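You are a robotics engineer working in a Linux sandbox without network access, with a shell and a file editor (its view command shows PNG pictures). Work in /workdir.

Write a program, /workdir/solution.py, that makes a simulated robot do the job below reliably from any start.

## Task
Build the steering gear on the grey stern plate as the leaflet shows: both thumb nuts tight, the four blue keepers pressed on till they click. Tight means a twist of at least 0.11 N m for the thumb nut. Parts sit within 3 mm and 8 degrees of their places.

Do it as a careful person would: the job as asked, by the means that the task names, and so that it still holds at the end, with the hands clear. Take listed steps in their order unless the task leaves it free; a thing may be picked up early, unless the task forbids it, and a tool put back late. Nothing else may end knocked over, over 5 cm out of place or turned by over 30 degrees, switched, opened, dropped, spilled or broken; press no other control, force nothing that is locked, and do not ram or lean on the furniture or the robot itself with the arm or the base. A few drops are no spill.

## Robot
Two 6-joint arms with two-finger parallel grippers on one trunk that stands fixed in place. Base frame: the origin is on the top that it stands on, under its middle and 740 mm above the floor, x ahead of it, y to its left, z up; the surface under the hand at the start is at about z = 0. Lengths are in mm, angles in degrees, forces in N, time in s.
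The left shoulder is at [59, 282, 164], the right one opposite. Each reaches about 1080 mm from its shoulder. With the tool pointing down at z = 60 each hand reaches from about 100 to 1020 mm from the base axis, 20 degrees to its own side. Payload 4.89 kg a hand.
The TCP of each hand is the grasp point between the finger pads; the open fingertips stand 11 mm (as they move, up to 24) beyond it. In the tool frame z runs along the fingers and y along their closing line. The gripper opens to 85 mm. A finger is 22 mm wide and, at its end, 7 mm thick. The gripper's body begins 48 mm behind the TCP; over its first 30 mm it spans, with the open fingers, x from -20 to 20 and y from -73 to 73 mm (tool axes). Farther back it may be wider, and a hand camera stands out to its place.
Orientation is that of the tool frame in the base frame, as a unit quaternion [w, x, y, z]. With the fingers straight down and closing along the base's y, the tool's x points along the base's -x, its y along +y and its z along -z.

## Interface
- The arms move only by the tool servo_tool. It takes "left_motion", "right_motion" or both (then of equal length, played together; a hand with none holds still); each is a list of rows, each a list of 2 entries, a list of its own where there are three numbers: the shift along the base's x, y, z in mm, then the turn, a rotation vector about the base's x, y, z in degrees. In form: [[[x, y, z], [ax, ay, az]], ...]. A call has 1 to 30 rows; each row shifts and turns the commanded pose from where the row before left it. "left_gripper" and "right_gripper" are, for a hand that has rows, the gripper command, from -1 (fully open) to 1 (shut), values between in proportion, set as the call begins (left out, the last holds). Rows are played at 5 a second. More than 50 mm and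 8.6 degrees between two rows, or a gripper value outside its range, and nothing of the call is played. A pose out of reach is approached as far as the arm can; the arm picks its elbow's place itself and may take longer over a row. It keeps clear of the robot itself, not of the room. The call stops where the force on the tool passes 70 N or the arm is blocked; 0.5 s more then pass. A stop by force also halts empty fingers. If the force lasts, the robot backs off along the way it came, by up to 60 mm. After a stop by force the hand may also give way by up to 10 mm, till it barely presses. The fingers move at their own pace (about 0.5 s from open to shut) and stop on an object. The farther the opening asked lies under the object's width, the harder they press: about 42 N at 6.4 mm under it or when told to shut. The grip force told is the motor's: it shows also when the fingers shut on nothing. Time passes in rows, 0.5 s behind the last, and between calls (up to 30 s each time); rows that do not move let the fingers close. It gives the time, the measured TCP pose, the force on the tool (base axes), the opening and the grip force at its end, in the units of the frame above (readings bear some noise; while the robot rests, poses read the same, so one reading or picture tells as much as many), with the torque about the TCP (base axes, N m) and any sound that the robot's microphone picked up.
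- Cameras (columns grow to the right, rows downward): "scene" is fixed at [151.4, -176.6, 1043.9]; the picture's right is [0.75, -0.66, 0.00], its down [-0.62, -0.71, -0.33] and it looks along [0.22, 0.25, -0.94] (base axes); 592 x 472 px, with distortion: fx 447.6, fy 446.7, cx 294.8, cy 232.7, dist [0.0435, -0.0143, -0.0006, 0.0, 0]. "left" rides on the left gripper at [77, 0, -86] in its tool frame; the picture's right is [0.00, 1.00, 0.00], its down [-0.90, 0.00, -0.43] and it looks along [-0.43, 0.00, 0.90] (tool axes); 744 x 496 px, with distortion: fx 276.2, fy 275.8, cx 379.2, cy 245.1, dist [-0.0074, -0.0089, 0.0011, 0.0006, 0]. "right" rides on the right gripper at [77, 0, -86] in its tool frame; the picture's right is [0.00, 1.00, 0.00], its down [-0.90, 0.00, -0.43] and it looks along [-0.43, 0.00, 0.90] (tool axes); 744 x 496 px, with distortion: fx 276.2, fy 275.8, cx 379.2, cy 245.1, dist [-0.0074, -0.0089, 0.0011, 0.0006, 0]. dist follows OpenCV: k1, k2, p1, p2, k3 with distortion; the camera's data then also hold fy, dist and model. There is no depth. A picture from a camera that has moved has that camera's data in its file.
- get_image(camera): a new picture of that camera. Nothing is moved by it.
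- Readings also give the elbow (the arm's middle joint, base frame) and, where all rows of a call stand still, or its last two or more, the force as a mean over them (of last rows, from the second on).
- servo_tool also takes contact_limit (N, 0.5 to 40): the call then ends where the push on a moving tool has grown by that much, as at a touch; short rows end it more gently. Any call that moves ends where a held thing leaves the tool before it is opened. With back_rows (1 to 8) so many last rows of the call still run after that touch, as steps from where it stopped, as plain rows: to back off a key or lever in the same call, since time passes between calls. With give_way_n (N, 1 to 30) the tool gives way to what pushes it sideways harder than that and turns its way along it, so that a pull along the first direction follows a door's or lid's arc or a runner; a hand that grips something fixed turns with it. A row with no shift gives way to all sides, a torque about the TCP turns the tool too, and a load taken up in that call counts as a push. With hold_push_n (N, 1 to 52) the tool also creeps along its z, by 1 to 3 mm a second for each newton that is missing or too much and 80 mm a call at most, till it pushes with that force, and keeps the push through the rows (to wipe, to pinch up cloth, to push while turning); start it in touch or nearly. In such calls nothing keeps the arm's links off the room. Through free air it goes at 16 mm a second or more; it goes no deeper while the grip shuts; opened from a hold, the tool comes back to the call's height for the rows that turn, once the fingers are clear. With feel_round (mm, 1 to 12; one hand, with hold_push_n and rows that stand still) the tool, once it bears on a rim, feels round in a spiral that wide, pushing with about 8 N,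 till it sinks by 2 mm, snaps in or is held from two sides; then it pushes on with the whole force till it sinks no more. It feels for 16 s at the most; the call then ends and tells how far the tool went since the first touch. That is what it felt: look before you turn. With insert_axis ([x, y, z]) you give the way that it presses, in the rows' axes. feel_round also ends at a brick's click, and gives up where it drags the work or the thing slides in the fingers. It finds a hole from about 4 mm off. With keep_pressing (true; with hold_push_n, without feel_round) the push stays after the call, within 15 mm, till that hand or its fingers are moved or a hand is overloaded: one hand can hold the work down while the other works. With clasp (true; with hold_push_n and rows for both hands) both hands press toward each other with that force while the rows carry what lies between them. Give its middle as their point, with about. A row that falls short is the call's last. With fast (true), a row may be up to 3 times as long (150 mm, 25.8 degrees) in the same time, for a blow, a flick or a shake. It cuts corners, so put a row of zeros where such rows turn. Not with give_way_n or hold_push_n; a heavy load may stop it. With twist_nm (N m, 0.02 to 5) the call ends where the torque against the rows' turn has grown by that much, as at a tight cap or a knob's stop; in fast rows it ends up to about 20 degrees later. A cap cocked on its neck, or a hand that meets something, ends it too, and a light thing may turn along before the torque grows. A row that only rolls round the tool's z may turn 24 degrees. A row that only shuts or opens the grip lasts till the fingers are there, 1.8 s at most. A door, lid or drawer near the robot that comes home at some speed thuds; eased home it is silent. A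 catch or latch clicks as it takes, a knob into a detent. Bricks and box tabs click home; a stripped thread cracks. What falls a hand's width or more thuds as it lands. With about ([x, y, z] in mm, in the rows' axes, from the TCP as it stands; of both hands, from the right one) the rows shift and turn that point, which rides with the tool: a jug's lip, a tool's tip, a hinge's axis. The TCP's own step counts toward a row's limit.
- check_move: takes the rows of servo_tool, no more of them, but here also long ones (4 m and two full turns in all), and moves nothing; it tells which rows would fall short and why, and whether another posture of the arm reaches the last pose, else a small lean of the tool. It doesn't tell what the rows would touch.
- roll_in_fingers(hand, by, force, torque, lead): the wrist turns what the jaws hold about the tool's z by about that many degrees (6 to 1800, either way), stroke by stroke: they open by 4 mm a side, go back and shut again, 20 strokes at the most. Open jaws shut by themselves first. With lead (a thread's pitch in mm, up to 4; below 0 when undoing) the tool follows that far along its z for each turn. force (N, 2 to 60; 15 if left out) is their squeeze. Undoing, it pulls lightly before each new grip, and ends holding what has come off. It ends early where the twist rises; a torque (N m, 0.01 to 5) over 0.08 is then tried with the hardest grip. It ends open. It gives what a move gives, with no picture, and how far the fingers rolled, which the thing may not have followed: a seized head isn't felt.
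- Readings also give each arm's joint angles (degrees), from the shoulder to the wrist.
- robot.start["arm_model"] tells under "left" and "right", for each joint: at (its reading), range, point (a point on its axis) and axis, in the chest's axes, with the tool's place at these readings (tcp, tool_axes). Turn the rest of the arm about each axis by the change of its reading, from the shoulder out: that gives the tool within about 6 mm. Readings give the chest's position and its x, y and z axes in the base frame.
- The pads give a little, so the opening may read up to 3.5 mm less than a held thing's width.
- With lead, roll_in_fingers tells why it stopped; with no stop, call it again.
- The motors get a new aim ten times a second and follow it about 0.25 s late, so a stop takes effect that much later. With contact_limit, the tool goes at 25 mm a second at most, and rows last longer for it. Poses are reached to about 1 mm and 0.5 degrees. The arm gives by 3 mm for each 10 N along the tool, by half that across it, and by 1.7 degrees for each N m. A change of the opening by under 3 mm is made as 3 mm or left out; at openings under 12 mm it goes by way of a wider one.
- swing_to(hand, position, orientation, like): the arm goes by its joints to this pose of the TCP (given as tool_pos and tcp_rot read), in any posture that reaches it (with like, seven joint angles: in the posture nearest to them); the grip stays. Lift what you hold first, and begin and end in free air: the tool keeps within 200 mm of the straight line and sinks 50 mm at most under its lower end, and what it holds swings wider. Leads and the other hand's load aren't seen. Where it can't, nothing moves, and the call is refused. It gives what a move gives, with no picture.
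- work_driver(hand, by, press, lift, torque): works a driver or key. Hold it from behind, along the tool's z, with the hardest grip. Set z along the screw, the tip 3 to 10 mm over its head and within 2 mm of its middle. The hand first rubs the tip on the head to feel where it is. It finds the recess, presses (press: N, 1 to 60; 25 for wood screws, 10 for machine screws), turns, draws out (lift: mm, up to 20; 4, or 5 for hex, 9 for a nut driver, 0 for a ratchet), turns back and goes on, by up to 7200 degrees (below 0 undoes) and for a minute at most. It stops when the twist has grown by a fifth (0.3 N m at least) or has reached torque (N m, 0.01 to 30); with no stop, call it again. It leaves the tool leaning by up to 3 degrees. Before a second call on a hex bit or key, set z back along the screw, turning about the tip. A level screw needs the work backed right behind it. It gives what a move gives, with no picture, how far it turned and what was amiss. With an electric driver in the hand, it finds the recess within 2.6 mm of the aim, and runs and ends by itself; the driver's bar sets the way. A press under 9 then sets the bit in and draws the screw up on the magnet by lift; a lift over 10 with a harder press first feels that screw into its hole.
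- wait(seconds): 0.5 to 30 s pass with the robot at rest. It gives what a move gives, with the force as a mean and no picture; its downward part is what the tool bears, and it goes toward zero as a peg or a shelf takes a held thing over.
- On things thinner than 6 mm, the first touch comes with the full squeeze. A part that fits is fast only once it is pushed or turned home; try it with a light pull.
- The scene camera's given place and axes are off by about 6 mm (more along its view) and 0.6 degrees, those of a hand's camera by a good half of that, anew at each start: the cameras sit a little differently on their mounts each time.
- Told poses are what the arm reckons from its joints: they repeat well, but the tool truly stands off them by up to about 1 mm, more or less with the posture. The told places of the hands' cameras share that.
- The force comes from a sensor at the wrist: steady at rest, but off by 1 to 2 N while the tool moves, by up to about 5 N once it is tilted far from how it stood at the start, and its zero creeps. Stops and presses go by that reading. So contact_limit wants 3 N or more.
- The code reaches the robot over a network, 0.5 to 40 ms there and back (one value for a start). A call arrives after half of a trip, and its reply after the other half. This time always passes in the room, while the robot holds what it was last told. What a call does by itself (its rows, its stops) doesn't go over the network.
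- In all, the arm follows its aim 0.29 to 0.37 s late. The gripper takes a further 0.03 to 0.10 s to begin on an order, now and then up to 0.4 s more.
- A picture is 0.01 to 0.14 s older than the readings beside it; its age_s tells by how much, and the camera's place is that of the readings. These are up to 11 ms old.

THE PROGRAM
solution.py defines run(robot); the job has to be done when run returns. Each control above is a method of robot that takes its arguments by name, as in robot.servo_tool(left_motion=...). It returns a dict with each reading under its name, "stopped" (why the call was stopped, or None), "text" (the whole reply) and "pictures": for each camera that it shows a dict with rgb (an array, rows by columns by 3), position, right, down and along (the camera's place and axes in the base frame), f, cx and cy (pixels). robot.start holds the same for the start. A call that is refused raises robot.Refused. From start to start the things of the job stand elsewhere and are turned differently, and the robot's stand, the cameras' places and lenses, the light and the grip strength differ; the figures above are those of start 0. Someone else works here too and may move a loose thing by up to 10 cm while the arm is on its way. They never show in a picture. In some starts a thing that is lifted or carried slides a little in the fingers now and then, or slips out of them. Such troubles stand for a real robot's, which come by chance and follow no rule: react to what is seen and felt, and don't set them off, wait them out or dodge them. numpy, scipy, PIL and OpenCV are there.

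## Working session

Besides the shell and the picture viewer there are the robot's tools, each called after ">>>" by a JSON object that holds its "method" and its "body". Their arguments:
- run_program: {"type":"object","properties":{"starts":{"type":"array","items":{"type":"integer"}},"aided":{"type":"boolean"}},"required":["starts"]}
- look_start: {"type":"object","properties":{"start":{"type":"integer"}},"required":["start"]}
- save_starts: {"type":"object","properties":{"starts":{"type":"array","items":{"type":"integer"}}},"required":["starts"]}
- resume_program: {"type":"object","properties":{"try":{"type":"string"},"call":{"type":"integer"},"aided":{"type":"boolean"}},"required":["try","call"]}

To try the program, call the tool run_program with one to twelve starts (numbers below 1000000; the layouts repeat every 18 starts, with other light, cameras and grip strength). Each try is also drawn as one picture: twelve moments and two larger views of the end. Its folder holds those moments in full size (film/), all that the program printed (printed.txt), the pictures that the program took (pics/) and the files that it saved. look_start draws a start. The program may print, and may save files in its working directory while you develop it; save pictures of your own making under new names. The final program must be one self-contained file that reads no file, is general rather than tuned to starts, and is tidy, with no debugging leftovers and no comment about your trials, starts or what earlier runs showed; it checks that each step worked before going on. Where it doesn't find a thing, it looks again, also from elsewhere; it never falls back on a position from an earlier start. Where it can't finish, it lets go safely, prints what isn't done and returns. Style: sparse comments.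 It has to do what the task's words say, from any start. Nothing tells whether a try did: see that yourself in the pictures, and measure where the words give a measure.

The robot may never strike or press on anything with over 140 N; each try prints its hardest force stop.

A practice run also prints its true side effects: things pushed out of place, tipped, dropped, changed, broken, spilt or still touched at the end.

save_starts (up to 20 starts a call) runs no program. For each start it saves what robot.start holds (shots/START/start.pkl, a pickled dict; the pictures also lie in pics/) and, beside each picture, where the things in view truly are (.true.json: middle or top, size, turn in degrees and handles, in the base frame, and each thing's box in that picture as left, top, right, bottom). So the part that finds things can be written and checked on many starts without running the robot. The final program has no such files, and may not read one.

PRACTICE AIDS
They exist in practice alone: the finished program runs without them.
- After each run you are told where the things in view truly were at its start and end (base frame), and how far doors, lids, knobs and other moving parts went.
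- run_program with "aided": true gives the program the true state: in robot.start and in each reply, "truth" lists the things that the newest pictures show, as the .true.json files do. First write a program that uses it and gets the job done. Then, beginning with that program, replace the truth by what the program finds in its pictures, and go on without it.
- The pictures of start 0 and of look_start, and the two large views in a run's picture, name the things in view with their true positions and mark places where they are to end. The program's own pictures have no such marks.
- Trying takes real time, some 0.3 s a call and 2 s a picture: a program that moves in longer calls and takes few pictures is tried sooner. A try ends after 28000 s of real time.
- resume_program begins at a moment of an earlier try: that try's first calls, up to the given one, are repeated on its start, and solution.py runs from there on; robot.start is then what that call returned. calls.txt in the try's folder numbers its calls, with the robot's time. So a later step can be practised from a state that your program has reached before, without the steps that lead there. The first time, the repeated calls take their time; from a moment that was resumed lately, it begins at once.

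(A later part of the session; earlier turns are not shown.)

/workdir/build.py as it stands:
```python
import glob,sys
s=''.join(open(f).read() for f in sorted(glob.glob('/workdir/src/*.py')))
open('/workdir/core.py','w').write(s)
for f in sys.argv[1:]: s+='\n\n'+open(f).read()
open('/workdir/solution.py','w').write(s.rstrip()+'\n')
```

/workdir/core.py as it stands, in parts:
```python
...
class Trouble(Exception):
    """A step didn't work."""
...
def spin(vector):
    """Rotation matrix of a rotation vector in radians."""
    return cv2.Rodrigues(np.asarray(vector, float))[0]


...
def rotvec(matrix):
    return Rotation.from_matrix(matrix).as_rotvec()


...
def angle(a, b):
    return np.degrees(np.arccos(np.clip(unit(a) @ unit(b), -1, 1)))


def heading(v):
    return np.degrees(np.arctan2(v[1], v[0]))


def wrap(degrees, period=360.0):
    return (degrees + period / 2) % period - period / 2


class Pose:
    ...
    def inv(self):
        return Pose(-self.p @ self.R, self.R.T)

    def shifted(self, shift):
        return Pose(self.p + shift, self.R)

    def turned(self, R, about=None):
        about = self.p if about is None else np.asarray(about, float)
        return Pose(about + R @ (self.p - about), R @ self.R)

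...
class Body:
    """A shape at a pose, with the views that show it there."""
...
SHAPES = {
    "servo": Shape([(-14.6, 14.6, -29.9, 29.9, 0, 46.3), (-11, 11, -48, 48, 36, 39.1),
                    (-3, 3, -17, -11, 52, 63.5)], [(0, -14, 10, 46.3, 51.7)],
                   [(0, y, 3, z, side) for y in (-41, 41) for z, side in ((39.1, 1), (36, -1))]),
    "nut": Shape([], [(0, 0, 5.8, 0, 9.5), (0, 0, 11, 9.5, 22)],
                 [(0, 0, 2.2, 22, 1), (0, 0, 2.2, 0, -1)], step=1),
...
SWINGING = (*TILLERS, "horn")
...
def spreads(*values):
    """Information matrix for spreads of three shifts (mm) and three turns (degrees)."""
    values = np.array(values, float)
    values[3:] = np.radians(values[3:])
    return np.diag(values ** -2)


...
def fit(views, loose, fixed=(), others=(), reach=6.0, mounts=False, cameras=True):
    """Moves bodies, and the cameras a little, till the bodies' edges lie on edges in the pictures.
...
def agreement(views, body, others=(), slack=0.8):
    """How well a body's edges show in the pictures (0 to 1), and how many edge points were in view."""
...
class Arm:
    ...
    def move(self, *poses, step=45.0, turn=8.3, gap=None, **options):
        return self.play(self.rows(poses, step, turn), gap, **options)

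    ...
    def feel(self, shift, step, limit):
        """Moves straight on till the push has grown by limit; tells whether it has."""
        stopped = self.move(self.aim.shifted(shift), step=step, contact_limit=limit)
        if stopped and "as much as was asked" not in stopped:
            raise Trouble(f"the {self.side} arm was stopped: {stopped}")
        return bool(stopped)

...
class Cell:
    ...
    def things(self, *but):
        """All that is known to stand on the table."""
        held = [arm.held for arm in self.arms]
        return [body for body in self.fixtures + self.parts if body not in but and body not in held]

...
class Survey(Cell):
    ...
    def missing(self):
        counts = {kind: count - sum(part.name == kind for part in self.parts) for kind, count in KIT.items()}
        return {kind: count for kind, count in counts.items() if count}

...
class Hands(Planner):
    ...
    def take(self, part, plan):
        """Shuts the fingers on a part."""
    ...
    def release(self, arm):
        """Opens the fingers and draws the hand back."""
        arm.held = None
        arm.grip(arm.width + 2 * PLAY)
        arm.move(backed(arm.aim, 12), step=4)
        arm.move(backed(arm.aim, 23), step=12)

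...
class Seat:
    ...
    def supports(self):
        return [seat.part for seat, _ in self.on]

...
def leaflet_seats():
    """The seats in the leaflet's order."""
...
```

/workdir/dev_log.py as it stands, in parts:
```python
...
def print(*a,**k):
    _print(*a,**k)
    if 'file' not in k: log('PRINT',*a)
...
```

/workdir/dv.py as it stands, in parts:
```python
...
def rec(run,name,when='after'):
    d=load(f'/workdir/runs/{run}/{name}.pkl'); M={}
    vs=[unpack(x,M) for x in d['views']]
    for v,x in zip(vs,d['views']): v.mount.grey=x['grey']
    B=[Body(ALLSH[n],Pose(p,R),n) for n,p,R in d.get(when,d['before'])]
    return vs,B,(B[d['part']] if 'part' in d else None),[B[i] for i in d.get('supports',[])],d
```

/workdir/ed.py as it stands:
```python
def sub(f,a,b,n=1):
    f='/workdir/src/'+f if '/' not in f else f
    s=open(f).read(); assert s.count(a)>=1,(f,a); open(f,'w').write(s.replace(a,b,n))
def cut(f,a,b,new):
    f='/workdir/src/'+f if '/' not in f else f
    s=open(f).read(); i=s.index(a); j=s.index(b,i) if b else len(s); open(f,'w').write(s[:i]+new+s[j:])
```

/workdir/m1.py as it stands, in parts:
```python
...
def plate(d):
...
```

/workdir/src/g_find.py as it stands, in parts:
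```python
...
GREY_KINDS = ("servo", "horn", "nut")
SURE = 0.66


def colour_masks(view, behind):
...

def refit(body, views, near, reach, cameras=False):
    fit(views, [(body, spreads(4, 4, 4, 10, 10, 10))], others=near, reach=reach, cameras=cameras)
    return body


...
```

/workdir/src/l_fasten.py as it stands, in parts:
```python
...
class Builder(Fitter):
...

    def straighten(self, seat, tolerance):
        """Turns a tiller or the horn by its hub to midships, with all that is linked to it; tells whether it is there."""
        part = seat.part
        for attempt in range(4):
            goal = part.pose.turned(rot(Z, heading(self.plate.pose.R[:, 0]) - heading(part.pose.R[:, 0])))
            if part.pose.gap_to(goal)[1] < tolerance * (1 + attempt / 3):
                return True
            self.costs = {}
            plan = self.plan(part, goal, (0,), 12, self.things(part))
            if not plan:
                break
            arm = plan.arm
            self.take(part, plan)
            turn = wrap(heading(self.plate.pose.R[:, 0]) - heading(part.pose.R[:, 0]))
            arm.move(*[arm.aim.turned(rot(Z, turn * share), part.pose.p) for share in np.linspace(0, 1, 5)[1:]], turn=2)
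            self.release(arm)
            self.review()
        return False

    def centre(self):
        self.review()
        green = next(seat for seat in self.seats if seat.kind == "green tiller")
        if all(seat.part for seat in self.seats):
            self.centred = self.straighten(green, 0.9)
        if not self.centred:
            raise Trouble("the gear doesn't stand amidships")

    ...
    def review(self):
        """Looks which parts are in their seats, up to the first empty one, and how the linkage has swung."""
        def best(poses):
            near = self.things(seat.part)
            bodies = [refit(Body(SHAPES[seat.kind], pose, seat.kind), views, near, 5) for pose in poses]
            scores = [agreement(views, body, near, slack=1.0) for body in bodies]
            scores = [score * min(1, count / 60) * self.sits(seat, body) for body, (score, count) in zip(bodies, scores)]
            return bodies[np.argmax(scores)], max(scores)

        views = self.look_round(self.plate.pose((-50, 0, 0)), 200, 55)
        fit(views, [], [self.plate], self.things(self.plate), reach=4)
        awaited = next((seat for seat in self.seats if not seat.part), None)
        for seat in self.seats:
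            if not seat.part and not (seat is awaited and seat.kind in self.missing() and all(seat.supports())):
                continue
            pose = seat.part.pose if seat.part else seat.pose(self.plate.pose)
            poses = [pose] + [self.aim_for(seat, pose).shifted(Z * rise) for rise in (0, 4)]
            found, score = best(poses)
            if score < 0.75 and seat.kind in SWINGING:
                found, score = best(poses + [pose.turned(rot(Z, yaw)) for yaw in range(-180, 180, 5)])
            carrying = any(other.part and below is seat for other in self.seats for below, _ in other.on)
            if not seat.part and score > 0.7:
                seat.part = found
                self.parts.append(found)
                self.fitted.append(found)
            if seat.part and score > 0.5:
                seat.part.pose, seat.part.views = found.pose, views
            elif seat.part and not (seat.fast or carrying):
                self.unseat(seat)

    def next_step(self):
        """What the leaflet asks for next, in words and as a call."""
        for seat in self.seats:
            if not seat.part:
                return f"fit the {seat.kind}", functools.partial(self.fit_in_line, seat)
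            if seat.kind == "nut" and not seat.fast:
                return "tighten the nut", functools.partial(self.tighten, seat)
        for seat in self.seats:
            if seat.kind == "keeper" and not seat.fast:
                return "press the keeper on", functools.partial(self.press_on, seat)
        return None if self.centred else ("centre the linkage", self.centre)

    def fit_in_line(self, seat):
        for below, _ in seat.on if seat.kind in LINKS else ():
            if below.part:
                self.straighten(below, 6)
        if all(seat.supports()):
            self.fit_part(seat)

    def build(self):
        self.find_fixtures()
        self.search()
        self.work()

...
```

View /workdir/runs/021_start0/film.png

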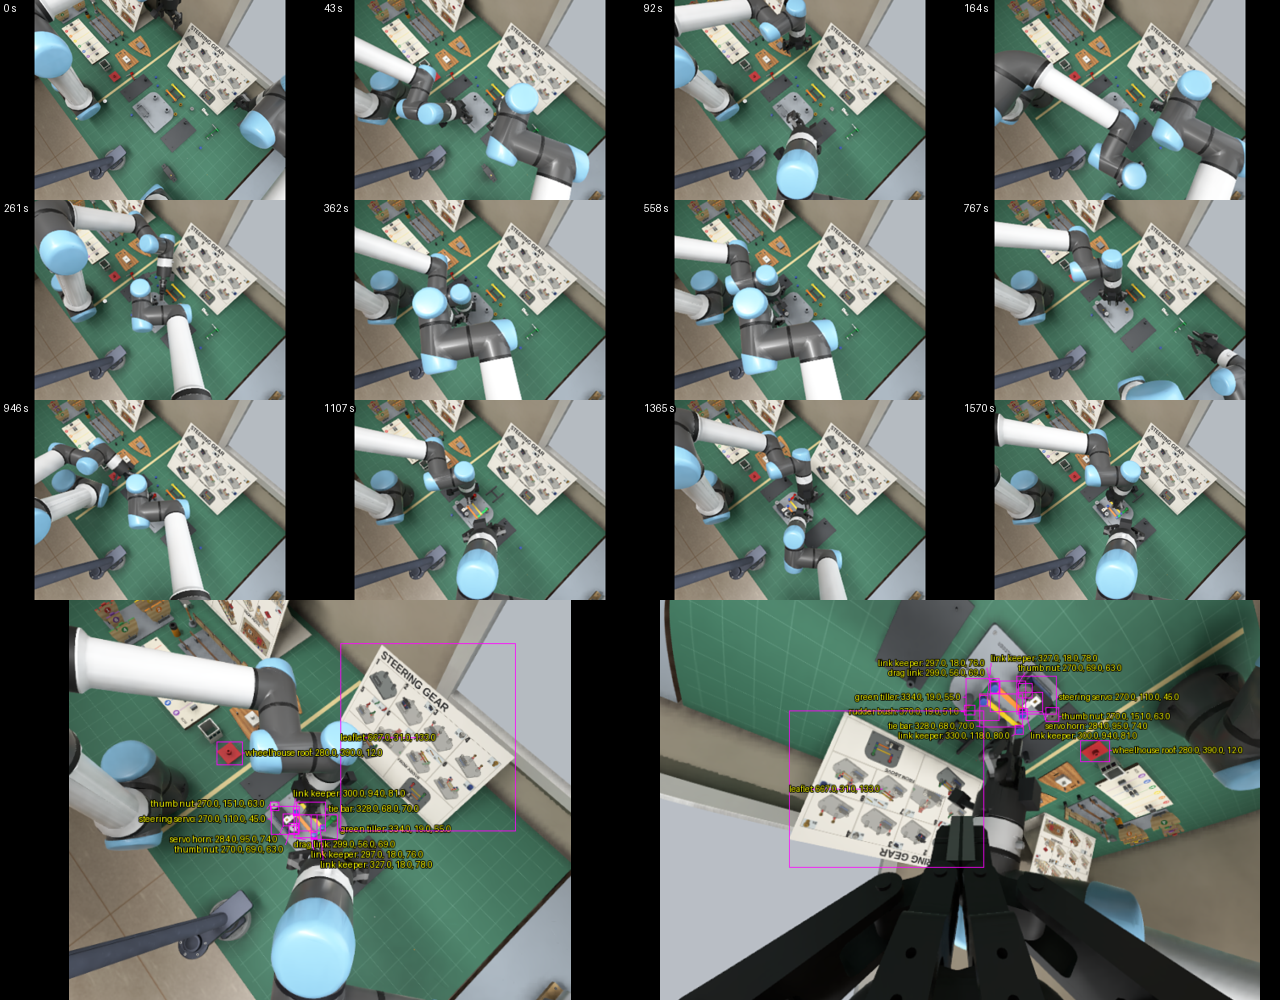

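```bash
cd /workdir && cat t26.py; cat off.py; cat mkstate.py; cat ed.py; grep -l REVIEW runs/021_start*/log.txt; ls runs/021_start*/r*.pkl | tr '\n' ' '
```

```text
from dv import *
import sys
ims=[]
for run,n in (('021_start5','r26'),('021_start5','r40'),('020_start4','r39'),('021_start4','r81')):
    vs,B,part,sup,d=rec(run,n,'before'); plate=[b for b in B if b.name=='plate'][0]
    for y in (50,-50):
        pose=Pose(plate.pose((0,y,35.6))); near=[b for b in B if not(b.name=='bush' and np.linalg.norm(b.pose.p-pose.p)<8)]
        out=[]
        for sp in (spreads(4,4,4,10,10,10),spreads(0.5,0.5,2,1,1,10),spreads(.2,.2,1,0.5,0.5,10)):
            b=Body(SHAPES['bush'],pose,'bush'); fit(vs,[(b,sp)],others=near,reach=5,cameras=False); s,c=agreement(vs,b,near,slack=1.0)
            out.append(f"{s:.2f}/{c} {plate.pose.local(b.pose.p).round(1)} t{angle(b.pose.R[:,2],Z):.1f}")
        print(run,n,y,*out,sep=' | ')
        if n=='r26':
            b=Body(SHAPES['bush'],pose,'bush'); ims+=[show(v,pose.p+Z*20,25,[b],size=400,others=near) for v in vs]
sheet(ims,4,'v/a.png')
# offline Builder from a recorded state
from dv import *
def offline(run,call,start=None):
    S=load(f'/workdir/runs/{run}/s{call:04d}.pkl')
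    st=load(f'/workdir/shots/{int(run.split("start")[1])%18}/start.pkl')
    class R:
        start=st; Refused=KeyError
        def check_move(**k): return dict(text='')
    b=Builder(R); bodies=[Body(ALLSH[n],Pose(p,Rm),n) for n,p,Rm in S['scene']]
    b.fixtures=[x for x in bodies if x.name not in SHAPES]; b.parts=[x for x in bodies if x.name in SHAPES]
    b.plate=[x for x in bodies if x.name=='plate'][0]; frame=b.plate.pose
    b.zones+=[block(*box,frame) for box in SURROUNDS]; b.floor=ABOVE_ALL
    for seat,(i,fast) in zip(b.seats,S['seats']):
        if i is not None: seat.part,seat.fast=bodies[i],fast; b.fitted.append(seat.part)
    return b
# mkstate.py run call -> dev_state.py (embedded state for resume_program at that call)
import sys,pickle
S=pickle.load(open(f'/workdir/runs/{sys.argv[1]}/s{int(sys.argv[2]):04d}.pkl','rb'))
open('/workdir/dev_state.py','w').write('STATE='+repr(S)+'''
def restore(b):
    sh=dict(SHAPES,plate=PLATE,stands=STANDS,rack=RACK,leaflet=LEAFLET,trunk=TRUNK)
    bodies=[Body(sh[n],Pose(p,R),n) for n,p,R in STATE['scene']]
    b.fixtures=[x for x in bodies if x.name not in SHAPES]; b.parts=[x for x in bodies if x.name in SHAPES]
    b.plate=[x for x in bodies if x.name=='plate'][0]; frame=b.plate.pose; b.last_seen=[np.array(p) for p in STATE['last']]
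    b.zones+=[block(*box,frame) for box in SURROUNDS]; b.floor=ABOVE_ALL
    for arm in b.arms:
        e,bias,grey=STATE['mounts'][arm.side]; arm.mount.error[:]=e; arm.mount.bias[:]=bias; arm.mount.grey=np.array(grey,np.float32); arm.rest(); arm.aim=arm.at
    for seat,(i,fast) in zip(b.seats,STATE['seats']):
        if i is not None: seat.part,seat.fast=bodies[i],fast; b.fitted.append(seat.part)
def resumed(robot,job):
    robot.start.setdefault('arm_model',STATE['model']); robot.start.setdefault('chest position',STATE.get('chest',[0,0,164])); dev_run(robot,lambda b:(restore(b),job(b)))
def run(robot): resumed(robot,lambda b:b.work())
''')
def sub(f,a,b,n=1):
    f='/workdir/src/'+f if '/' not in f else f
    s=open(f).read(); assert s.count(a)>=1,(f,a); open(f,'w').write(s.replace(a,b,n))
def cut(f,a,b,new):
    f='/workdir/src/'+f if '/' not in f else f
    s=open(f).read(); i=s.index(a); j=s.index(b,i) if b else len(s); open(f,'w').write(s[:i]+new+s[j:])
runs/021_start0/log.txt
runs/021_start1/log.txt
runs/021_start3/log.txt
runs/021_start4/log.txt
runs/021_start5/log.txt
runs/021_start6/log.txt
runs/021_start7/log.txt
runs/021_start8/log.txt
runs/021_start0/r36.pkl runs/021_start0/r87.pkl runs/021_start0/r90.pkl runs/021_start1/r102.pkl runs/021_start1/r27.pkl runs/021_start1/r37.pkl runs/021_start1/r38.pkl runs/021_start1/r99.pkl runs/021_start3/r76.pkl runs/021_start3/r80.pkl runs/021_start3/r84.pkl runs/021_start3/r88.pkl runs/021_start3/r92.pkl runs/021_start4/r81.pkl runs/021_start4/r86.pkl runs/021_start5/r104.pkl runs/021_start5/r107.pkl runs/021_start5/r26.pkl runs/021_start5/r40.pkl runs/021_start5/r46.pkl runs/021_start6/r84.pkl runs/021_start6/r87.pkl runs/021_start7/r86.pkl runs/021_start8/r85.pkl 
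```

```bash
cd /workdir && python3 - <<'E'
from ed import *
sub('g_find.py','''def refit(body, views, near, reach, cameras=False):
    fit(views, [(body, spreads(4, 4, 4, 10, 10, 10))], others=near, reach=reach, cameras=cameras)
''','''def refit(body, views, near, reach, spread=ANYHOW):
    fit(views, [(body, spread)], others=near, reach=reach, cameras=False)
''')
sub('g_find.py','''SURE = 0.66
''','''SURE = 0.66
ANYHOW, SEATED = spreads(4, 4, 4, 10, 10, 10), spreads(0.2, 0.2, 1, 0.3, 0.3, 10)
''')
sub('l_fasten.py','''            near = self.things(seat.part)
            bodies = [refit(Body(SHAPES[seat.kind], pose, seat.kind), views, near, 5) for pose in poses]
''','''            near, spread = self.things(seat.part), ANYHOW if seat.on else SEATED
            bodies = [refit(Body(SHAPES[seat.kind], pose, seat.kind), views, near, 5, spread) for pose in poses]
''')
sub('l_fasten.py','''        awaited = next((seat for seat in self.seats if not seat.part), None)
        for seat in self.seats:
            if not seat.part and not (seat is awaited and seat.kind in self.missing() and all(seat.supports())):
''','''        awaited = next((seat.kind for seat in self.seats if not seat.part), None)
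        for seat in self.seats:
            if not seat.part and not (seat.kind == awaited and awaited in self.missing() and all(seat.supports())):
''')
cut('l_fasten.py','    def straighten(','    def centre(','''    def straighten(self, seat, swing, sag):
        """Sets a tiller or the horn level and amidships by its hub, with all that is linked to it; tells whether it is."""
        part, (below, point) = seat.part, seat.on[0]
        goal = (below.pose(self.plate.pose) @ Pose(point)).shifted(seat.at)
        for attempt in range(4):
            swung = abs(wrap(heading(part.pose.R[:, 0]) - heading(goal.R[:, 0])))
            if swung < swing + attempt / 3 and angle(part.pose.R[:, 2], Z) < sag + attempt / 3:
                return True
            self.costs = {}
            plan = attempt < 3 and self.plan(part, goal, (0,), 12, self.things(part))
            if not plan:
                return False
            arm, start = plan.arm, part.pose
            self.take(part, plan)
            turn = rotvec(goal.R @ part.pose.R.T)
            poses = [part.pose.turned(spin(turn * share)).shifted((goal.p + Z - part.pose.p) * share) for share in (0.25, 0.5, 0.75, 1)]
            arm.move(*[pose @ arm.grasp.inv() for pose in poses], turn=2)
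            arm.feel(-Z * 3, 0.7, 4)
            self.release(arm)
            self.review()
            if seat.part is not part:
                return False

''')
sub('l_fasten.py',"arm, start = plan.arm, part.pose","arm = plan.arm")
sub('l_fasten.py',"self.centred = self.straighten(green, 0.9)","self.centred = self.straighten(green, 1.0, 3.8)")
sub('l_fasten.py',"self.straighten(below, 6)","self.straighten(below, 6, 6.5)")
E
python3 build.py && cat > t28.py <<'E'
from dv import *
import sys,glob
for f in sys.argv[1:]:
    run,n=f.split('/')[1],f.split('/')[2][:-4]
    vs,B,part,sup,d=rec(run,n,'before'); plate=[b for b in B if b.name=='plate'][0]
    out=[]
    for seat in leaflet_seats()[:5]:
        pose=seat.pose(plate.pose); near=[b for b in B if not(b.name==seat.kind and np.linalg.norm(b.pose.p-pose.p)<8)]
        there=len(near)<len(B)
        sc=[]
        for rise in (0,4):
            b=refit(Body(SHAPES[seat.kind],pose.shifted(Z*rise),seat.kind),vs,near,5,SEATED); s,c=agreement(vs,b,near,slack=1.0); sc.append((s*min(1,c/60),b))
        s,b=max(sc,key=lambda x:x[0])
        out.append(f"{seat.kind[:3]}{'+' if there else '-'} {s:.2f} d{np.linalg.norm((b.pose.p-pose.p)[:2]):.1f},{(b.pose.p-pose.p)[2]:.1f} t{angle(b.pose.R[:,2],Z):.1f}")
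    print(run[-6:],n,*out,sep=' | ')
E
OMP_NUM_THREADS=1 python3 t28.py runs/021_start0/r36.pkl runs/021_start1/r27.pkl runs/021_start1/r37.pkl runs/021_start5/r26.pkl runs/021_start5/r40.pkl runs/021_start4/r86.pkl $(ls runs/020_start*/r*.pkl | head -10) 2>&1 | tail -20 | cut -c1-220
```

```text
start0 | r36 | ser+ 0.81 d0.3,0.0 t0.2 | nut+ 0.79 d0.1,0.1 t0.4 | nut+ 0.79 d0.3,-0.3 t0.4 | bus+ 0.76 d0.2,0.1 t0.3 | bus+ 0.81 d0.2,0.2 t0.3
start1 | r27 | ser+ 0.81 d0.3,-0.1 t0.5 | nut+ 0.80 d0.0,-0.1 t0.3 | nut+ 0.77 d0.1,-0.4 t0.1 | bus+ 0.81 d0.1,-0.5 t0.4 | bus- 0.52 d0.1,-5.3 t0.1
start1 | r37 | ser+ 0.82 d0.5,-0.1 t0.8 | nut+ 0.83 d0.1,-0.0 t0.2 | nut+ 0.79 d0.2,-0.4 t0.1 | bus+ 0.81 d0.2,-0.5 t0.4 | bus+ 0.80 d0.3,-0.2 t0.3
start5 | r26 | ser+ 0.82 d0.4,-0.1 t0.4 | nut+ 0.82 d0.1,-0.1 t0.2 | nut+ 0.78 d0.2,-0.5 t0.1 | bus+ 0.78 d0.4,-0.3 t0.1 | bus- 0.79 d0.3,0.2 t0.2
start5 | r40 | ser+ 0.81 d0.4,-0.2 t0.4 | nut+ 0.83 d0.0,-0.1 t0.2 | nut+ 0.79 d0.2,-0.5 t0.1 | bus+ 0.77 d0.4,-0.3 t0.1 | bus- 0.83 d0.3,0.2 t0.2
start4 | r86 | ser+ 0.83 d0.4,0.5 t0.3 | nut+ 0.81 d0.1,0.0 t0.5 | nut+ 0.78 d0.2,-0.1 t0.2 | bus+ 0.81 d0.6,0.6 t0.2 | bus+ 0.79 d0.8,0.6 t0.2
tart10 | r12 | ser+ 0.75 d0.9,0.1 t1.6 | nut- 0.80 d0.2,4.0 t0.5 | nut- 0.36 d0.9,2.5 t0.1 | bus- 0.43 d0.1,-4.7 t0.1 | bus- 0.50 d0.1,-5.5 t0.0
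tart10 | r13 | ser+ 0.73 d0.6,0.3 t1.5 | nut- 0.81 d0.1,3.8 t0.5 | nut- 0.34 d0.4,4.2 t0.1 | bus- 0.51 d0.3,-5.2 t0.1 | bus- 0.43 d0.1,-5.0 t0.1
tart10 | r14 | ser+ 0.70 d0.5,0.4 t1.2 | nut- 0.81 d0.1,3.6 t0.5 | nut- 0.35 d0.5,3.8 t0.2 | bus- 0.48 d0.3,-5.1 t0.1 | bus- 0.45 d0.1,-5.1 t0.1
tart10 | r15 | ser+ 0.70 d1.3,0.5 t0.2 | nut- 0.81 d0.1,3.5 t0.4 | nut- 0.36 d0.4,3.8 t0.2 | bus- 0.45 d0.1,-4.5 t0.1 | bus- 0.46 d0.1,-5.0 t0.1
tart10 | r16 | ser+ 0.71 d0.3,0.4 t1.4 | nut- 0.80 d0.0,3.3 t0.6 | nut- 0.34 d0.9,2.5 t0.2 | bus- 0.47 d0.4,-5.5 t0.2 | bus- 0.47 d0.2,-5.1 t0.1
tart11 | r11 | ser+ 0.76 d0.3,0.4 t1.4 | nut- 0.83 d0.1,3.3 t0.2 | nut- 0.29 d0.3,4.9 t0.2 | bus- 0.51 d0.2,-4.2 t0.2 | bus- 0.51 d0.1,-5.5 t0.0
tart11 | r12 | ser+ 0.76 d0.1,0.6 t1.3 | nut- 0.83 d0.1,3.2 t0.3 | nut- 0.29 d0.3,5.2 t0.1 | bus- 0.51 d0.2,-4.8 t0.1 | bus- 0.54 d0.3,-5.7 t0.1
tart11 | r13 | ser+ 0.77 d0.5,0.4 t1.8 | nut- 0.81 d0.1,2.3 t0.3 | nut- 0.29 d0.4,4.8 t0.0 | bus- 0.48 d0.2,-4.1 t0.2 | bus- 0.50 d0.0,-5.0 t0.0
tart11 | r14 | ser+ 0.77 d0.4,0.4 t1.4 | nut- 0.83 d0.1,1.9 t0.2 | nut- 0.30 d0.3,4.7 t0.2 | bus- 0.51 d0.3,-4.5 t0.1 | bus- 0.51 d0.1,-5.2 t0.0
tart11 | r15 | ser+ 0.75 d0.4,0.5 t1.3 | nut- 0.83 d0.0,1.3 t0.4 | nut- 0.30 d0.1,4.3 t0.1 | bus- 0.51 d0.3,-4.4 t0.2 | bus- 0.55 d0.2,-5.5 t0.0
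```

```bash
cd /workdir && python3 - <<'E'
from ed import *
sub('l_fasten.py','''            self.release(arm)
            self.review()
            if seat.part is not part:
                return False
''','''            self.release(arm)
            fitted = set(self.fitted)
            self.review()
            if fitted != set(self.fitted):
                raise Trouble("the parts don't sit as they did")
''')
sub('l_fasten.py','functools.partial(self.fit_in_line, seat)','functools.partial(self.in_line, self.fit_part, seat)')
sub('l_fasten.py','functools.partial(self.press_on, seat)','functools.partial(self.in_line, self.press_on, seat)')
cut('l_fasten.py','    def fit_in_line(','    def build(','''    def in_line(self, action, seat):
        """Straightens what a seat's part goes on, where that has swung or sagged far, and then acts."""
        for below, _ in seat.on:
            if below.kind in SWINGING:
                self.straighten(below, 6, 5.5)
        action(seat)

''')
E
grep -n "STEP" runs/021_start0/log.txt | tail -12
```

```text
511:STEP fit the tie bar call 643 t 948.6 cpu 92
555:STEP fit the drag link call 692 t 1010.5 cpu 95
600:STEP fit the keeper call 743 t 1080.6 cpu 97
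637:STEP fit the keeper call 785 t 1132.9 cpu 101
674:STEP fit the keeper call 827 t 1179.5 cpu 105
716:STEP fit the keeper call 875 t 1239.1 cpu 109
754:STEP press the keeper on call 918 t 1288.8 cpu 112
793:STEP press the keeper on call 961 t 1342.8 cpu 115
826:STEP press the keeper on call 998 t 1385.7 cpu 117
863:STEP press the keeper on call 1039 t 1433.0 cpu 119
897:STEP centre the linkage call 1076 t 1476.9 cpu 122
936:STEP None call 1155 t 1563.6 cpu 136
```

```bash
cd /workdir && python3 build.py dev_log.py && python3 -m pyflakes core.py 2>/dev/null | head
```

```text
(no output)
```

>>> {"method": "run_program", "body": {"starts": [9,10,11,12,13,14,15,16,17]}}

```text
start 9: the program ran to its end; ended at 1654 s after 1221 calls; force stops 0; side effects: none; picture: runs/022_start9/film.png
truly, at the start (base frame, mm): steering servo middle [103.0, -106.0, 32.0], turned 79.0 degrees; rudder bush middle [262.0, 293.0, 18.0], turned -80.0 degrees; rudder bush middle [511.0, -166.0, 14.0], turned 138.0 degrees; red tiller middle [216.0, -25.0, 7.0], turned -62.0 degrees; green tiller middle [251.0, -102.0, 11.0], turned 25.0 degrees; servo horn middle [525.0, -287.0, 10.0], turned -130.0 degrees; tie bar middle [514.0, 76.0, 14.0], turned -87.0 degrees; drag link middle [455.0, 70.0, 15.0], turned -90.0 degrees; thumb nut middle [561.0, 282.0, 11.0], turned -48.0 degrees; thumb nut middle [357.0, -39.0, 12.0], turned 129.0 degrees; link keeper middle [205.0, 245.0, 7.0], turned -64.0 degrees; link keeper middle [415.0, 139.0, 7.0], turned -22.0 degrees; link keeper middle [440.0, -23.0, 7.0], turned -15.0 degrees; link keeper middle [423.0, 92.0, 7.0], turned -97.0 degrees; leaflet middle [647.0, 28.0, 133.0], turned -91.0 degrees; fore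 deck middle [535.0, 441.0, 9.0], turned -90.0 degrees
truly, at the end (base frame, mm): steering servo middle [270.0, 110.0, 45.0], turned -90.0 degrees; rudder bush middle [370.0, 20.0, 50.0], turned -45.0 degrees; rudder bush middle [370.0, 120.0, 50.0], turned -157.0 degrees; red tiller middle [350.0, 119.0, 57.0], turned -89.0 degrees; green tiller middle [335.0, 20.0, 56.0], turned -90.0 degrees; servo horn middle [285.0, 96.0, 73.0], turned -91.0 degrees; tie bar middle [328.0, 69.0, 70.0], turned -91.0 degrees; drag link middle [299.0, 57.0, 70.0], turned -92.0 degrees; thumb nut middle [270.0, 69.0, 63.0], turned -85.0 degrees; thumb nut middle [270.0, 151.0, 63.0], turned 142.0 degrees; link keeper middle [297.0, 19.0, 77.0], turned -31.0 degrees; link keeper middle [300.0, 95.0, 81.0], turned -56.0 degrees; link keeper middle [327.0, 19.0, 79.0], turned 24.0 degrees; link keeper middle [329.0, 119.0, 80.0], turned -142.0 degrees; leaflet middle [647.0, 28.0, 133.0], turned -91.0 degrees; wheelhouse roof middle [280.0, 390.0, 12.0], turned -90.0 degrees
The steering gear is built.
calls 1221 time 1654.1 cpu 171

start 10: the program ran to its end; ended at 1199 s after 1347 calls; force stops 0; side effects: none; picture: runs/022_start10/film.png
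truly, at the start (base frame, mm): steering servo middle [277.0, -365.0, 32.0], turned 175.0 degrees; rudder bush middle [136.0, 69.0, 14.0], turned -93.0 degrees; rudder bush middle [236.0, -34.0, 14.0], turned -107.0 degrees; red tiller middle [307.0, 258.0, 11.0], turned 20.0 degrees; green tiller middle [473.0, -73.0, 7.0], turned 126.0 degrees; servo horn middle [387.0, -320.0, 10.0], turned -144.0 degrees; tie bar middle [490.0, 105.0, 14.0], turned -91.0 degrees; drag link middle [455.0, 70.0, 15.0], turned -90.0 degrees; thumb nut middle [209.0, 196.0, 11.0], turned 116.0 degrees; thumb nut middle [153.0, -25.0, 11.0], turned -42.0 degrees; link keeper middle [326.0, 179.0, 7.0], turned -49.0 degrees; link keeper middle [443.0, 304.0, 7.0], turned -108.0 degrees; link keeper middle [131.0, -76.0, 7.0], turned 105.0 degrees; link keeper middle [465.0, 197.0, 7.0], turned 91.0 degrees; leaflet middle [664.0, 30.0, 133.0], turned -90.0 degrees; fore deck middle [535.0, 441.0, 9.0], turned -90.0 degrees
truly, at the end (base frame, mm): steering servo middle [182.0, -377.0, 15.0], turned 145.0 degrees; rudder bush middle [136.0, 69.0, 14.0], turned -93.0 degrees; rudder bush middle [236.0, -34.0, 14.0], turned -107.0 degrees; red tiller middle [307.0, 258.0, 11.0], turned 20.0 degrees; green tiller middle [473.0, -73.0, 7.0], turned 126.0 degrees; servo horn middle [387.0, -320.0, 10.0], turned -144.0 degrees; tie bar middle [490.0, 105.0, 14.0], turned -91.0 degrees; drag link middle [455.0, 70.0, 15.0], turned -90.0 degrees; thumb nut middle [209.0, 196.0, 11.0], turned 116.0 degrees; thumb nut middle [153.0, -25.0, 11.0], turned -42.0 degrees; link keeper middle [326.0, 179.0, 7.0], turned -49.0 degrees; link keeper middle [443.0, 304.0, 7.0], turned -108.0 degrees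; link keeper middle [131.0, -76.0, 7.0], turned 105.0 degrees; link keeper middle [465.0, 197.0, 7.0], turned 91.0 degrees; wheelhouse roof middle [280.0, 390.0, 12.0], turned -90.0 degrees; wheelhouse middle [280.0, 480.0, 22.0], turned -90.0 degrees
Trouble while trying to fit the servo: the right arm didn't arrive: stopped in row 9 (right hand): the held thing left the tool; the commanded pose is now the measured one
Trouble while trying to fit the servo: no servo is in sight
Trouble while trying to fit the servo: no servo is in sight
Trouble while trying to fit the servo: no servo is in sight
Trouble while trying to fit the servo: no servo is in sight
Trouble while trying to fit the servo: no servo is in sight
Not done: a servo isn't fitted; a nut isn't fitted; a nut isn't fitted; a bush isn't fitted; a bush isn't fitted; a red tiller isn't fitted; a green tiller isn't fitted; a horn isn't fitted; a tie bar isn't fitted; a drag link isn't fitted; a keeper isn't fitted; a keeper isn't fitted; a keeper isn't fitted; a keeper isn't fitted; the linkage isn't centred
calls 1347 time 1199.0 cpu 225

start 11: the program ran to its end; ended at 1581 s after 1246 calls; force stops 0; side effects: none; picture: runs/022_start11/film.png
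truly, at the start (base frame, mm): steering servo middle [319.0, -311.0, 32.0], turned 37.0 degrees; rudder bush middle [520.0, 296.0, 14.0], turned 161.0 degrees; rudder bush middle [202.0, -88.0, 14.0], turned -67.0 degrees; red tiller middle [341.0, 218.0, 11.0], turned 43.0 degrees; green tiller middle [291.0, -120.0, 11.0], turned 177.0 degrees; servo horn middle [210.0, 75.0, 10.0], turned 94.0 degrees; tie bar middle [496.0, 69.0, 14.0], turned -97.0 degrees; drag link middle [455.0, 70.0, 15.0], turned -90.0 degrees; thumb nut middle [232.0, 119.0, 12.0], turned -32.0 degrees; thumb nut middle [218.0, -187.0, 11.0], turned -65.0 degrees; link keeper middle [433.0, -13.0, 7.0], turned -171.0 degrees; link keeper middle [157.0, 48.0, 7.0], turned -9.0 degrees; link keeper middle [466.0, 257.0, 7.0], turned 171.0 degrees; link keeper middle [430.0, -244.0, 7.0], turned -121.0 degrees; leaflet middle [646.0, 31.0, 133.0], turned -93.0 degrees; fore deck middle [535.0, 441.0, 9.0], turned -90.0 degrees
truly, at the end (base frame, mm): steering servo middle [270.0, 110.0, 45.0], turned -90.0 degrees; rudder bush middle [370.0, 120.0, 50.0], turned 135.0 degrees; rudder bush middle [370.0, 20.0, 50.0], turned -67.0 degrees; red tiller middle [350.0, 119.0, 57.0], turned -89.0 degrees; green tiller middle [335.0, 19.0, 56.0], turned -89.0 degrees; servo horn middle [285.0, 95.0, 73.0], turned -90.0 degrees; tie bar middle [329.0, 69.0, 70.0], turned -91.0 degrees; drag link middle [300.0, 57.0, 70.0], turned -92.0 degrees; thumb nut middle [270.0, 151.0, 63.0], turned -79.0 degrees; thumb nut middle [270.0, 69.0, 63.0], turned -39.0 degrees; link keeper middle [298.0, 19.0, 77.0], turned 148.0 degrees; link keeper middle [301.0, 95.0, 81.0], turned -39.0 degrees; link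 keeper middle [329.0, 119.0, 80.0], turned 134.0 degrees; link keeper middle [328.0, 19.0, 79.0], turned -71.0 degrees; leaflet middle [646.0, 31.0, 133.0], turned -93.0 degrees; wheelhouse roof middle [280.0, 390.0, 12.0], turned -90.0 degrees
Trouble while trying to fit the horn: the right arm finds no way
The steering gear is built.
calls 1246 time 1580.9 cpu 188

start 12: the program ran to its end; ended at 1892 s after 1390 calls; force stops 0; side effects: none; picture: runs/022_start12/film.png
truly, at the start (base frame, mm): steering servo middle [519.0, -239.0, 32.0], turned 96.0 degrees; rudder bush middle [178.0, -21.0, 14.0], turned 5.0 degrees; rudder bush middle [492.0, -91.0, 14.0], turned 7.0 degrees; red tiller middle [411.0, 81.0, 13.0], turned -178.0 degrees; green tiller middle [419.0, -301.0, 7.0], turned 106.0 degrees; servo horn middle [342.0, -252.0, 10.0], turned -164.0 degrees; tie bar middle [505.0, 70.0, 14.0], turned -90.0 degrees; drag link middle [455.0, 70.0, 15.0], turned -90.0 degrees; thumb nut middle [115.0, 187.0, 11.0], turned -120.0 degrees; thumb nut middle [183.0, 94.0, 11.0], turned 133.0 degrees; link keeper middle [491.0, 156.0, 7.0], turned -105.0 degrees; link keeper middle [438.0, -2.0, 7.0], turned 68.0 degrees; link keeper middle [460.0, -50.0, 7.0], turned 112.0 degrees; link keeper middle [230.0, 27.0, 7.0], turned -13.0 degrees; leaflet middle [664.0, 30.0, 133.0], turned -90.0 degrees; fore deck middle [535.0, 441.0, 9.0], turned -90.0 degrees
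truly, at the end (base frame, mm): steering servo middle [270.0, 110.0, 45.0], turned -90.0 degrees; rudder bush middle [370.0, 20.0, 50.0], turned 23.0 degrees; rudder bush middle [370.0, 120.0, 50.0], turned -6.0 degrees; red tiller middle [350.0, 119.0, 57.0], turned -90.0 degrees; green tiller middle [335.0, 19.0, 56.0], turned -89.0 degrees; servo horn middle [285.0, 96.0, 73.0], turned -90.0 degrees; tie bar middle [328.0, 69.0, 70.0], turned -90.0 degrees; drag link middle [300.0, 57.0, 70.0], turned -92.0 degrees; thumb nut middle [270.0, 151.0, 63.0], turned -126.0 degrees; thumb nut middle [270.0, 69.0, 63.0], turned 137.0 degrees; link keeper middle [329.0, 119.0, 80.0], turned -139.0 degrees; link keeper middle [298.0, 19.0, 77.0], turned 23.0 degrees; link keeper middle [328.0, 19.0, 79.0], turned 156.0 degrees; link keeper middle [301.0, 96.0, 81.0], turned -36.0 degrees; leaflet middle [664.0, 30.0, 133.0], turned -90.0 degrees; wheelhouse roof middle [280.0, 390.0, 12.0], turned -90.0 degrees
Trouble while trying to fit the red tiller: the fingers met something on the way to the red tiller
Trouble while trying to fit the green tiller: the right arm didn't arrive: stopped in row 18 (right hand): the held thing left the tool; the commanded pose is now the measured one
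Trouble while trying to fit the tie bar: the right arm didn't arrive: stopped in row 3 (right hand): the held thing left the tool; the commanded pose is now the measured one
Trouble while trying to fit the tie bar: the tie bar doesn't sit well in the fingers
The steering gear is built.
calls 1390 time 1891.6 cpu 226

start 13: the program ran to its end; ended at 1796 s after 1371 calls; force stops 0; side effects: none; picture: runs/022_start13/film.png
truly, at the start (base frame, mm): steering servo middle [210.0, -315.0, 32.0], turned -102.0 degrees; rudder bush middle [227.0, 2.0, 14.0], turned 28.0 degrees; rudder bush middle [128.0, -213.0, 14.0], turned -55.0 degrees; red tiller middle [312.0, 215.0, 11.0], turned -179.0 degrees; green tiller middle [280.0, -160.0, 7.0], turned 3.0 degrees; servo horn middle [420.0, -21.0, 10.0], turned 132.0 degrees; tie bar middle [495.0, 72.0, 14.0], turned -83.0 degrees; drag link middle [455.0, 70.0, 15.0], turned -90.0 degrees; thumb nut middle [213.0, 162.0, 11.0], turned 47.0 degrees; thumb nut middle [497.0, -31.0, 11.0], turned 28.0 degrees; link keeper middle [423.0, 155.0, 7.0], turned 11.0 degrees; link keeper middle [372.0, 334.0, 7.0], turned 14.0 degrees; link keeper middle [468.0, -177.0, 7.0], turned 156.0 degrees; link keeper middle [475.0, -141.0, 7.0], turned 68.0 degrees; leaflet middle [664.0, 27.0, 133.0], turned -92.0 degrees
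truly, at the end (base frame, mm): steering servo middle [270.0, 110.0, 45.0], turned -90.0 degrees; rudder bush middle [370.0, 119.0, 50.0], turned -5.0 degrees; rudder bush middle [370.0, 20.0, 50.0], turned -90.0 degrees; red tiller middle [350.0, 120.0, 57.0], turned -91.0 degrees; green tiller middle [335.0, 20.0, 56.0], turned -89.0 degrees; servo horn middle [284.0, 96.0, 73.0], turned -91.0 degrees; tie bar middle [329.0, 70.0, 70.0], turned -90.0 degrees; drag link middle [299.0, 57.0, 70.0], turned -91.0 degrees; thumb nut middle [270.0, 151.0, 63.0], turned 60.0 degrees; thumb nut middle [270.0, 69.0, 63.0], turned 52.0 degrees; link keeper middle [329.0, 120.0, 80.0], turned -17.0 degrees; link keeper middle [300.0, 95.0, 80.0], turned -18.0 degrees; link keeper middle [328.0, 19.0, 79.0], turned -163.0 degrees; link keeper middle [298.0, 19.0, 77.0], turned 119.0 degrees; leaflet middle [664.0, 27.0, 133.0], turned -92.0 degrees; wheelhouse roof middle [280.0, 390.0, 12.0], turned -90.0 degrees
Trouble while trying to fit the servo: the left arm didn't arrive: None
Trouble while trying to fit the red tiller: the red tiller isn't in the fingers
The steering gear is built.
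calls 1371 time 1796.4 cpu 203

start 14: the program ran to its end; ended at 2327 s after 1621 calls; force stops 0; side effects: none; picture: runs/022_start14/film.png
truly, at the start (base frame, mm): steering servo middle [186.0, -263.0, 32.0], turned -175.0 degrees; rudder bush middle [508.0, 185.0, 14.0], turned -6.0 degrees; rudder bush middle [219.0, -6.0, 14.0], turned -81.0 degrees; red tiller middle [452.0, 248.0, 7.0], turned -177.0 degrees; green tiller middle [422.0, -60.0, 9.0], turned -90.0 degrees; servo horn middle [177.0, -145.0, 10.0], turned 71.0 degrees; tie bar middle [495.0, 77.0, 14.0], turned -90.0 degrees; drag link middle [459.0, 64.0, 14.0], turned -89.0 degrees; thumb nut middle [209.0, 227.0, 11.0], turned -167.0 degrees; thumb nut middle [540.0, -245.0, 11.0], turned 69.0 degrees; link keeper middle [133.0, 104.0, 7.0], turned 127.0 degrees; link keeper middle [398.0, 177.0, 7.0], turned 42.0 degrees; link keeper middle [503.0, -56.0, 7.0], turned -81.0 degrees; link keeper middle [354.0, -212.0, 7.0], turned -162.0 degrees; leaflet middle [658.0, 19.0, 133.0], turned -88.0 degrees; fore deck middle [535.0, 441.0, 9.0], turned -90.0 degrees
truly, at the end (base frame, mm): steering servo middle [270.0, 110.0, 45.0], turned -91.0 degrees; rudder bush middle [370.0, 120.0, 50.0], turned -6.0 degrees; rudder bush middle [370.0, 20.0, 51.0], turned -90.0 degrees; red tiller middle [350.0, 119.0, 57.0], turned -89.0 degrees; green tiller middle [335.0, 19.0, 56.0], turned -90.0 degrees; servo horn middle [285.0, 96.0, 73.0], turned -91.0 degrees; tie bar middle [328.0, 69.0, 70.0], turned -91.0 degrees; drag link middle [299.0, 57.0, 69.0], turned 88.0 degrees; thumb nut middle [270.0, 151.0, 63.0], turned -168.0 degrees; thumb nut middle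 [270.0, 69.0, 63.0], turned 112.0 degrees; link keeper middle [300.0, 95.0, 81.0], turned 86.0 degrees; link keeper middle [297.0, 19.0, 76.0], turned -43.0 degrees; link keeper middle [329.0, 119.0, 80.0], turned -114.0 degrees; link keeper middle [327.0, 19.0, 79.0], turned -119.0 degrees; leaflet middle [658.0, 19.0, 133.0], turned -88.0 degrees; wheelhouse roof middle [280.0, 390.0, 12.0], turned -90.0 degrees
Trouble while trying to fit the red tiller: the fingers met something on the way to the red tiller
Trouble while trying to fit the green tiller: the green tiller isn't in the fingers
The steering gear is built.
calls 1621 time 2327.5 cpu 256

start 15: the program ran to its end; ended at 2196 s after 1490 calls; force stops 0; side effects: none; picture: runs/022_start15/film.png
truly, at the start (base frame, mm): steering servo middle [156.0, -142.0, 32.0], turned -84.0 degrees; rudder bush middle [317.0, 213.0, 18.0], turned 162.0 degrees; rudder bush middle [353.0, -261.0, 14.0], turned 23.0 degrees; red tiller middle [165.0, 25.0, 9.0], turned -22.0 degrees; green tiller middle [266.0, -79.0, 13.0], turned 76.0 degrees; servo horn middle [109.0, -182.0, 10.0], turned 174.0 degrees; tie bar middle [484.0, -36.0, 3.0], turned -90.0 degrees; drag link middle [405.0, 20.0, 15.0], turned -90.0 degrees; thumb nut middle [555.0, 226.0, 11.0], turned 155.0 degrees; thumb nut middle [257.0, 131.0, 12.0], turned -173.0 degrees; link keeper middle [410.0, 285.0, 7.0], turned 95.0 degrees; link keeper middle [410.0, 120.0, 7.0], turned 166.0 degrees; link keeper middle [340.0, -403.0, 7.0], turned -142.0 degrees; link keeper middle [431.0, -245.0, 7.0], turned 12.0 degrees; leaflet middle [609.0, -36.0, 133.0], turned -91.0 degrees
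truly, at the end (base frame, mm): steering servo middle [220.0, 60.0, 45.0], turned -89.0 degrees; rudder bush middle [320.0, 70.0, 50.0], turned 129.0 degrees; rudder bush middle [320.0, -30.0, 50.0], turned 65.0 degrees; red tiller middle [300.0, 70.0, 57.0], turned -90.0 degrees; green tiller middle [285.0, -30.0, 56.0], turned -90.0 degrees; servo horn middle [235.0, 46.0, 73.0], turned -91.0 degrees; tie bar middle [279.0, 20.0, 70.0], turned -90.0 degrees; drag link middle [249.0, 8.0, 70.0], turned -91.0 degrees; thumb nut middle [220.0, 19.0, 63.0], turned -27.0 degrees; thumb nut middle [220.0, 101.0, 63.0], turned 139.0 degrees; link keeper middle [248.0, -30.0, 77.0], turned 58.0 degrees; link keeper middle [279.0, 69.0, 80.0], turned 119.0 degrees; link keeper middle [251.0, 45.0, 80.0], turned -121.0 degrees; link keeper middle [278.0, -30.0, 79.0], turned 72.0 degrees; leaflet middle [609.0, -36.0, 133.0], turned -91.0 degrees; wheelhouse roof middle [230.0, 340.0, 12.0], turned -90.0 degrees
Trouble while trying to fit the green tiller: the fingers met something on the way to the green tiller
Trouble while trying to fit the horn: the right arm didn't arrive: stopped in row 11 (right hand): the held thing left the tool; the commanded pose is now the measured one
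The steering gear is built.
calls 1490 time 2196.2 cpu 249

start 16: the program ran to its end; ended at 1816 s after 1243 calls; force stops 0; side effects: none; picture: runs/022_start16/film.png
truly, at the start (base frame, mm): steering servo middle [73.0, -82.0, 32.0], turned -8.0 degrees; rudder bush middle [214.0, -35.0, 14.0], turned 6.0 degrees; rudder bush middle [331.0, -307.0, 14.0], turned -39.0 degrees; red tiller middle [445.0, -166.0, 7.0], turned 114.0 degrees; green tiller middle [512.0, -283.0, 7.0], turned -28.0 degrees; servo horn middle [475.0, -327.0, 10.0], turned -19.0 degrees; tie bar middle [496.0, -36.0, 14.0], turned -85.0 degrees; drag link middle [455.0, -30.0, 15.0], turned -90.0 degrees; thumb nut middle [153.0, 46.0, 11.0], turned 114.0 degrees; thumb nut middle [414.0, -338.0, 11.0], turned 32.0 degrees; link keeper middle [194.0, 153.0, 7.0], turned 21.0 degrees; link keeper middle [116.0, 138.0, 7.0], turned 46.0 degrees; link keeper middle [297.0, 86.0, 7.0], turned -57.0 degrees; link keeper middle [200.0, -316.0, 7.0], turned 1.0 degrees; leaflet middle [642.0, -3.0, 133.0], turned -89.0 degrees; fore deck middle [535.0, 341.0, 9.0], turned -90.0 degrees
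truly, at the end (base frame, mm): steering servo middle [270.0, 10.0, 45.0], turned -90.0 degrees; rudder bush middle [370.0, 20.0, 50.0], turned 37.0 degrees; rudder bush middle [370.0, -80.0, 50.0], turned 31.0 degrees; red tiller middle [351.0, 20.0, 57.0], turned -90.0 degrees; green tiller middle [335.0, -80.0, 56.0], turned -90.0 degrees; servo horn middle [285.0, -4.0, 73.0], turned -90.0 degrees; tie bar middle [329.0, -30.0, 70.0], turned -91.0 degrees; drag link middle [300.0, -42.0, 70.0], turned -91.0 degrees; thumb nut middle [270.0, 51.0, 63.0], turned 67.0 degrees; thumb nut middle [270.0, -31.0, 63.0], turned 80.0 degrees; link keeper middle [329.0, 19.0, 80.0], turned 34.0 degrees; link keeper middle [328.0, -80.0, 79.0], turned 54.0 degrees; link keeper middle [301.0, -5.0, 81.0], turned -110.0 degrees; link keeper middle [298.0, -80.0, 77.0], turned -39.0 degrees; wheelhouse roof middle [280.0, 290.0, 12.0], turned -90.0 degrees; wheelhouse middle [280.0, 380.0, 22.0], turned -90.0 degrees
Trouble while trying to fit the horn: the right arm didn't arrive: stopped in row 3 (right hand): the held thing left the tool; the commanded pose is now the measured one
Trouble while trying to centre the linkage: the gear doesn't stand amidships
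Trouble while trying to fit the tie bar: no tie bar is in sight
The steering gear is built.
calls 1243 time 1816.0 cpu 784

start 17: the program ran to its end; ended at 1638 s after 1174 calls; force stops 0; side effects: none; picture: runs/022_start17/film.png
truly, at the start (base frame, mm): steering servo middle [306.0, -350.0, 32.0], turned -8.0 degrees; rudder bush middle [198.0, 39.0, 14.0], turned 99.0 degrees; rudder bush middle [201.0, -15.0, 14.0], turned -94.0 degrees; red tiller middle [202.0, 242.0, 7.0], turned 66.0 degrees; green tiller middle [412.0, 110.0, 11.0], turned -180.0 degrees; servo horn middle [519.0, -306.0, 10.0], turned -119.0 degrees; tie bar middle [503.0, 40.0, 14.0], turned -87.0 degrees; drag link middle [455.0, 20.0, 15.0], turned -90.0 degrees; thumb nut middle [219.0, 87.0, 11.0], turned 129.0 degrees; thumb nut middle [170.0, 147.0, 11.0], turned 5.0 degrees; link keeper middle [621.0, 267.0, 7.0], turned -104.0 degrees; link keeper middle [443.0, 109.0, 7.0], turned -51.0 degrees; link keeper middle [444.0, -246.0, 7.0], turned 36.0 degrees; link keeper middle [495.0, -107.0, 7.0], turned 28.0 degrees; leaflet middle [645.0, 11.0, 133.0], turned -93.0 degrees; fore deck middle [535.0, 391.0, 9.0], turned -90.0 degrees
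truly, at the end (base frame, mm): steering servo middle [270.0, 60.0, 45.0], turned -90.0 degrees; rudder bush middle [370.0, -30.0, 50.0], turned 105.0 degrees; rudder bush middle [370.0, 70.0, 50.0], turned -67.0 degrees; red tiller middle [350.0, 70.0, 57.0], turned -91.0 degrees; green tiller middle [335.0, -30.0, 56.0], turned -90.0 degrees; servo horn middle [285.0, 45.0, 73.0], turned -91.0 degrees; tie bar middle [329.0, 20.0, 70.0], turned -90.0 degrees; drag link middle [300.0, 7.0, 70.0], turned -92.0 degrees; thumb nut middle [270.0, 19.0, 63.0], turned 24.0 degrees; thumb nut middle [270.0, 101.0, 63.0], turned 4.0 degrees; link keeper middle [301.0, 45.0, 80.0], turned -100.0 degrees; link keeper middle [329.0, 70.0, 80.0], turned -80.0 degrees; link keeper middle [298.0, -31.0, 77.0], turned 98.0 degrees; link keeper middle [328.0, -31.0, 79.0], turned 71.0 degrees; leaflet middle [645.0, 11.0, 133.0], turned -93.0 degrees; wheelhouse roof middle [280.0, 340.0, 12.0], turned -90.0 degrees
The steering gear is built.
calls 1174 time 1638.2 cpu 162
```

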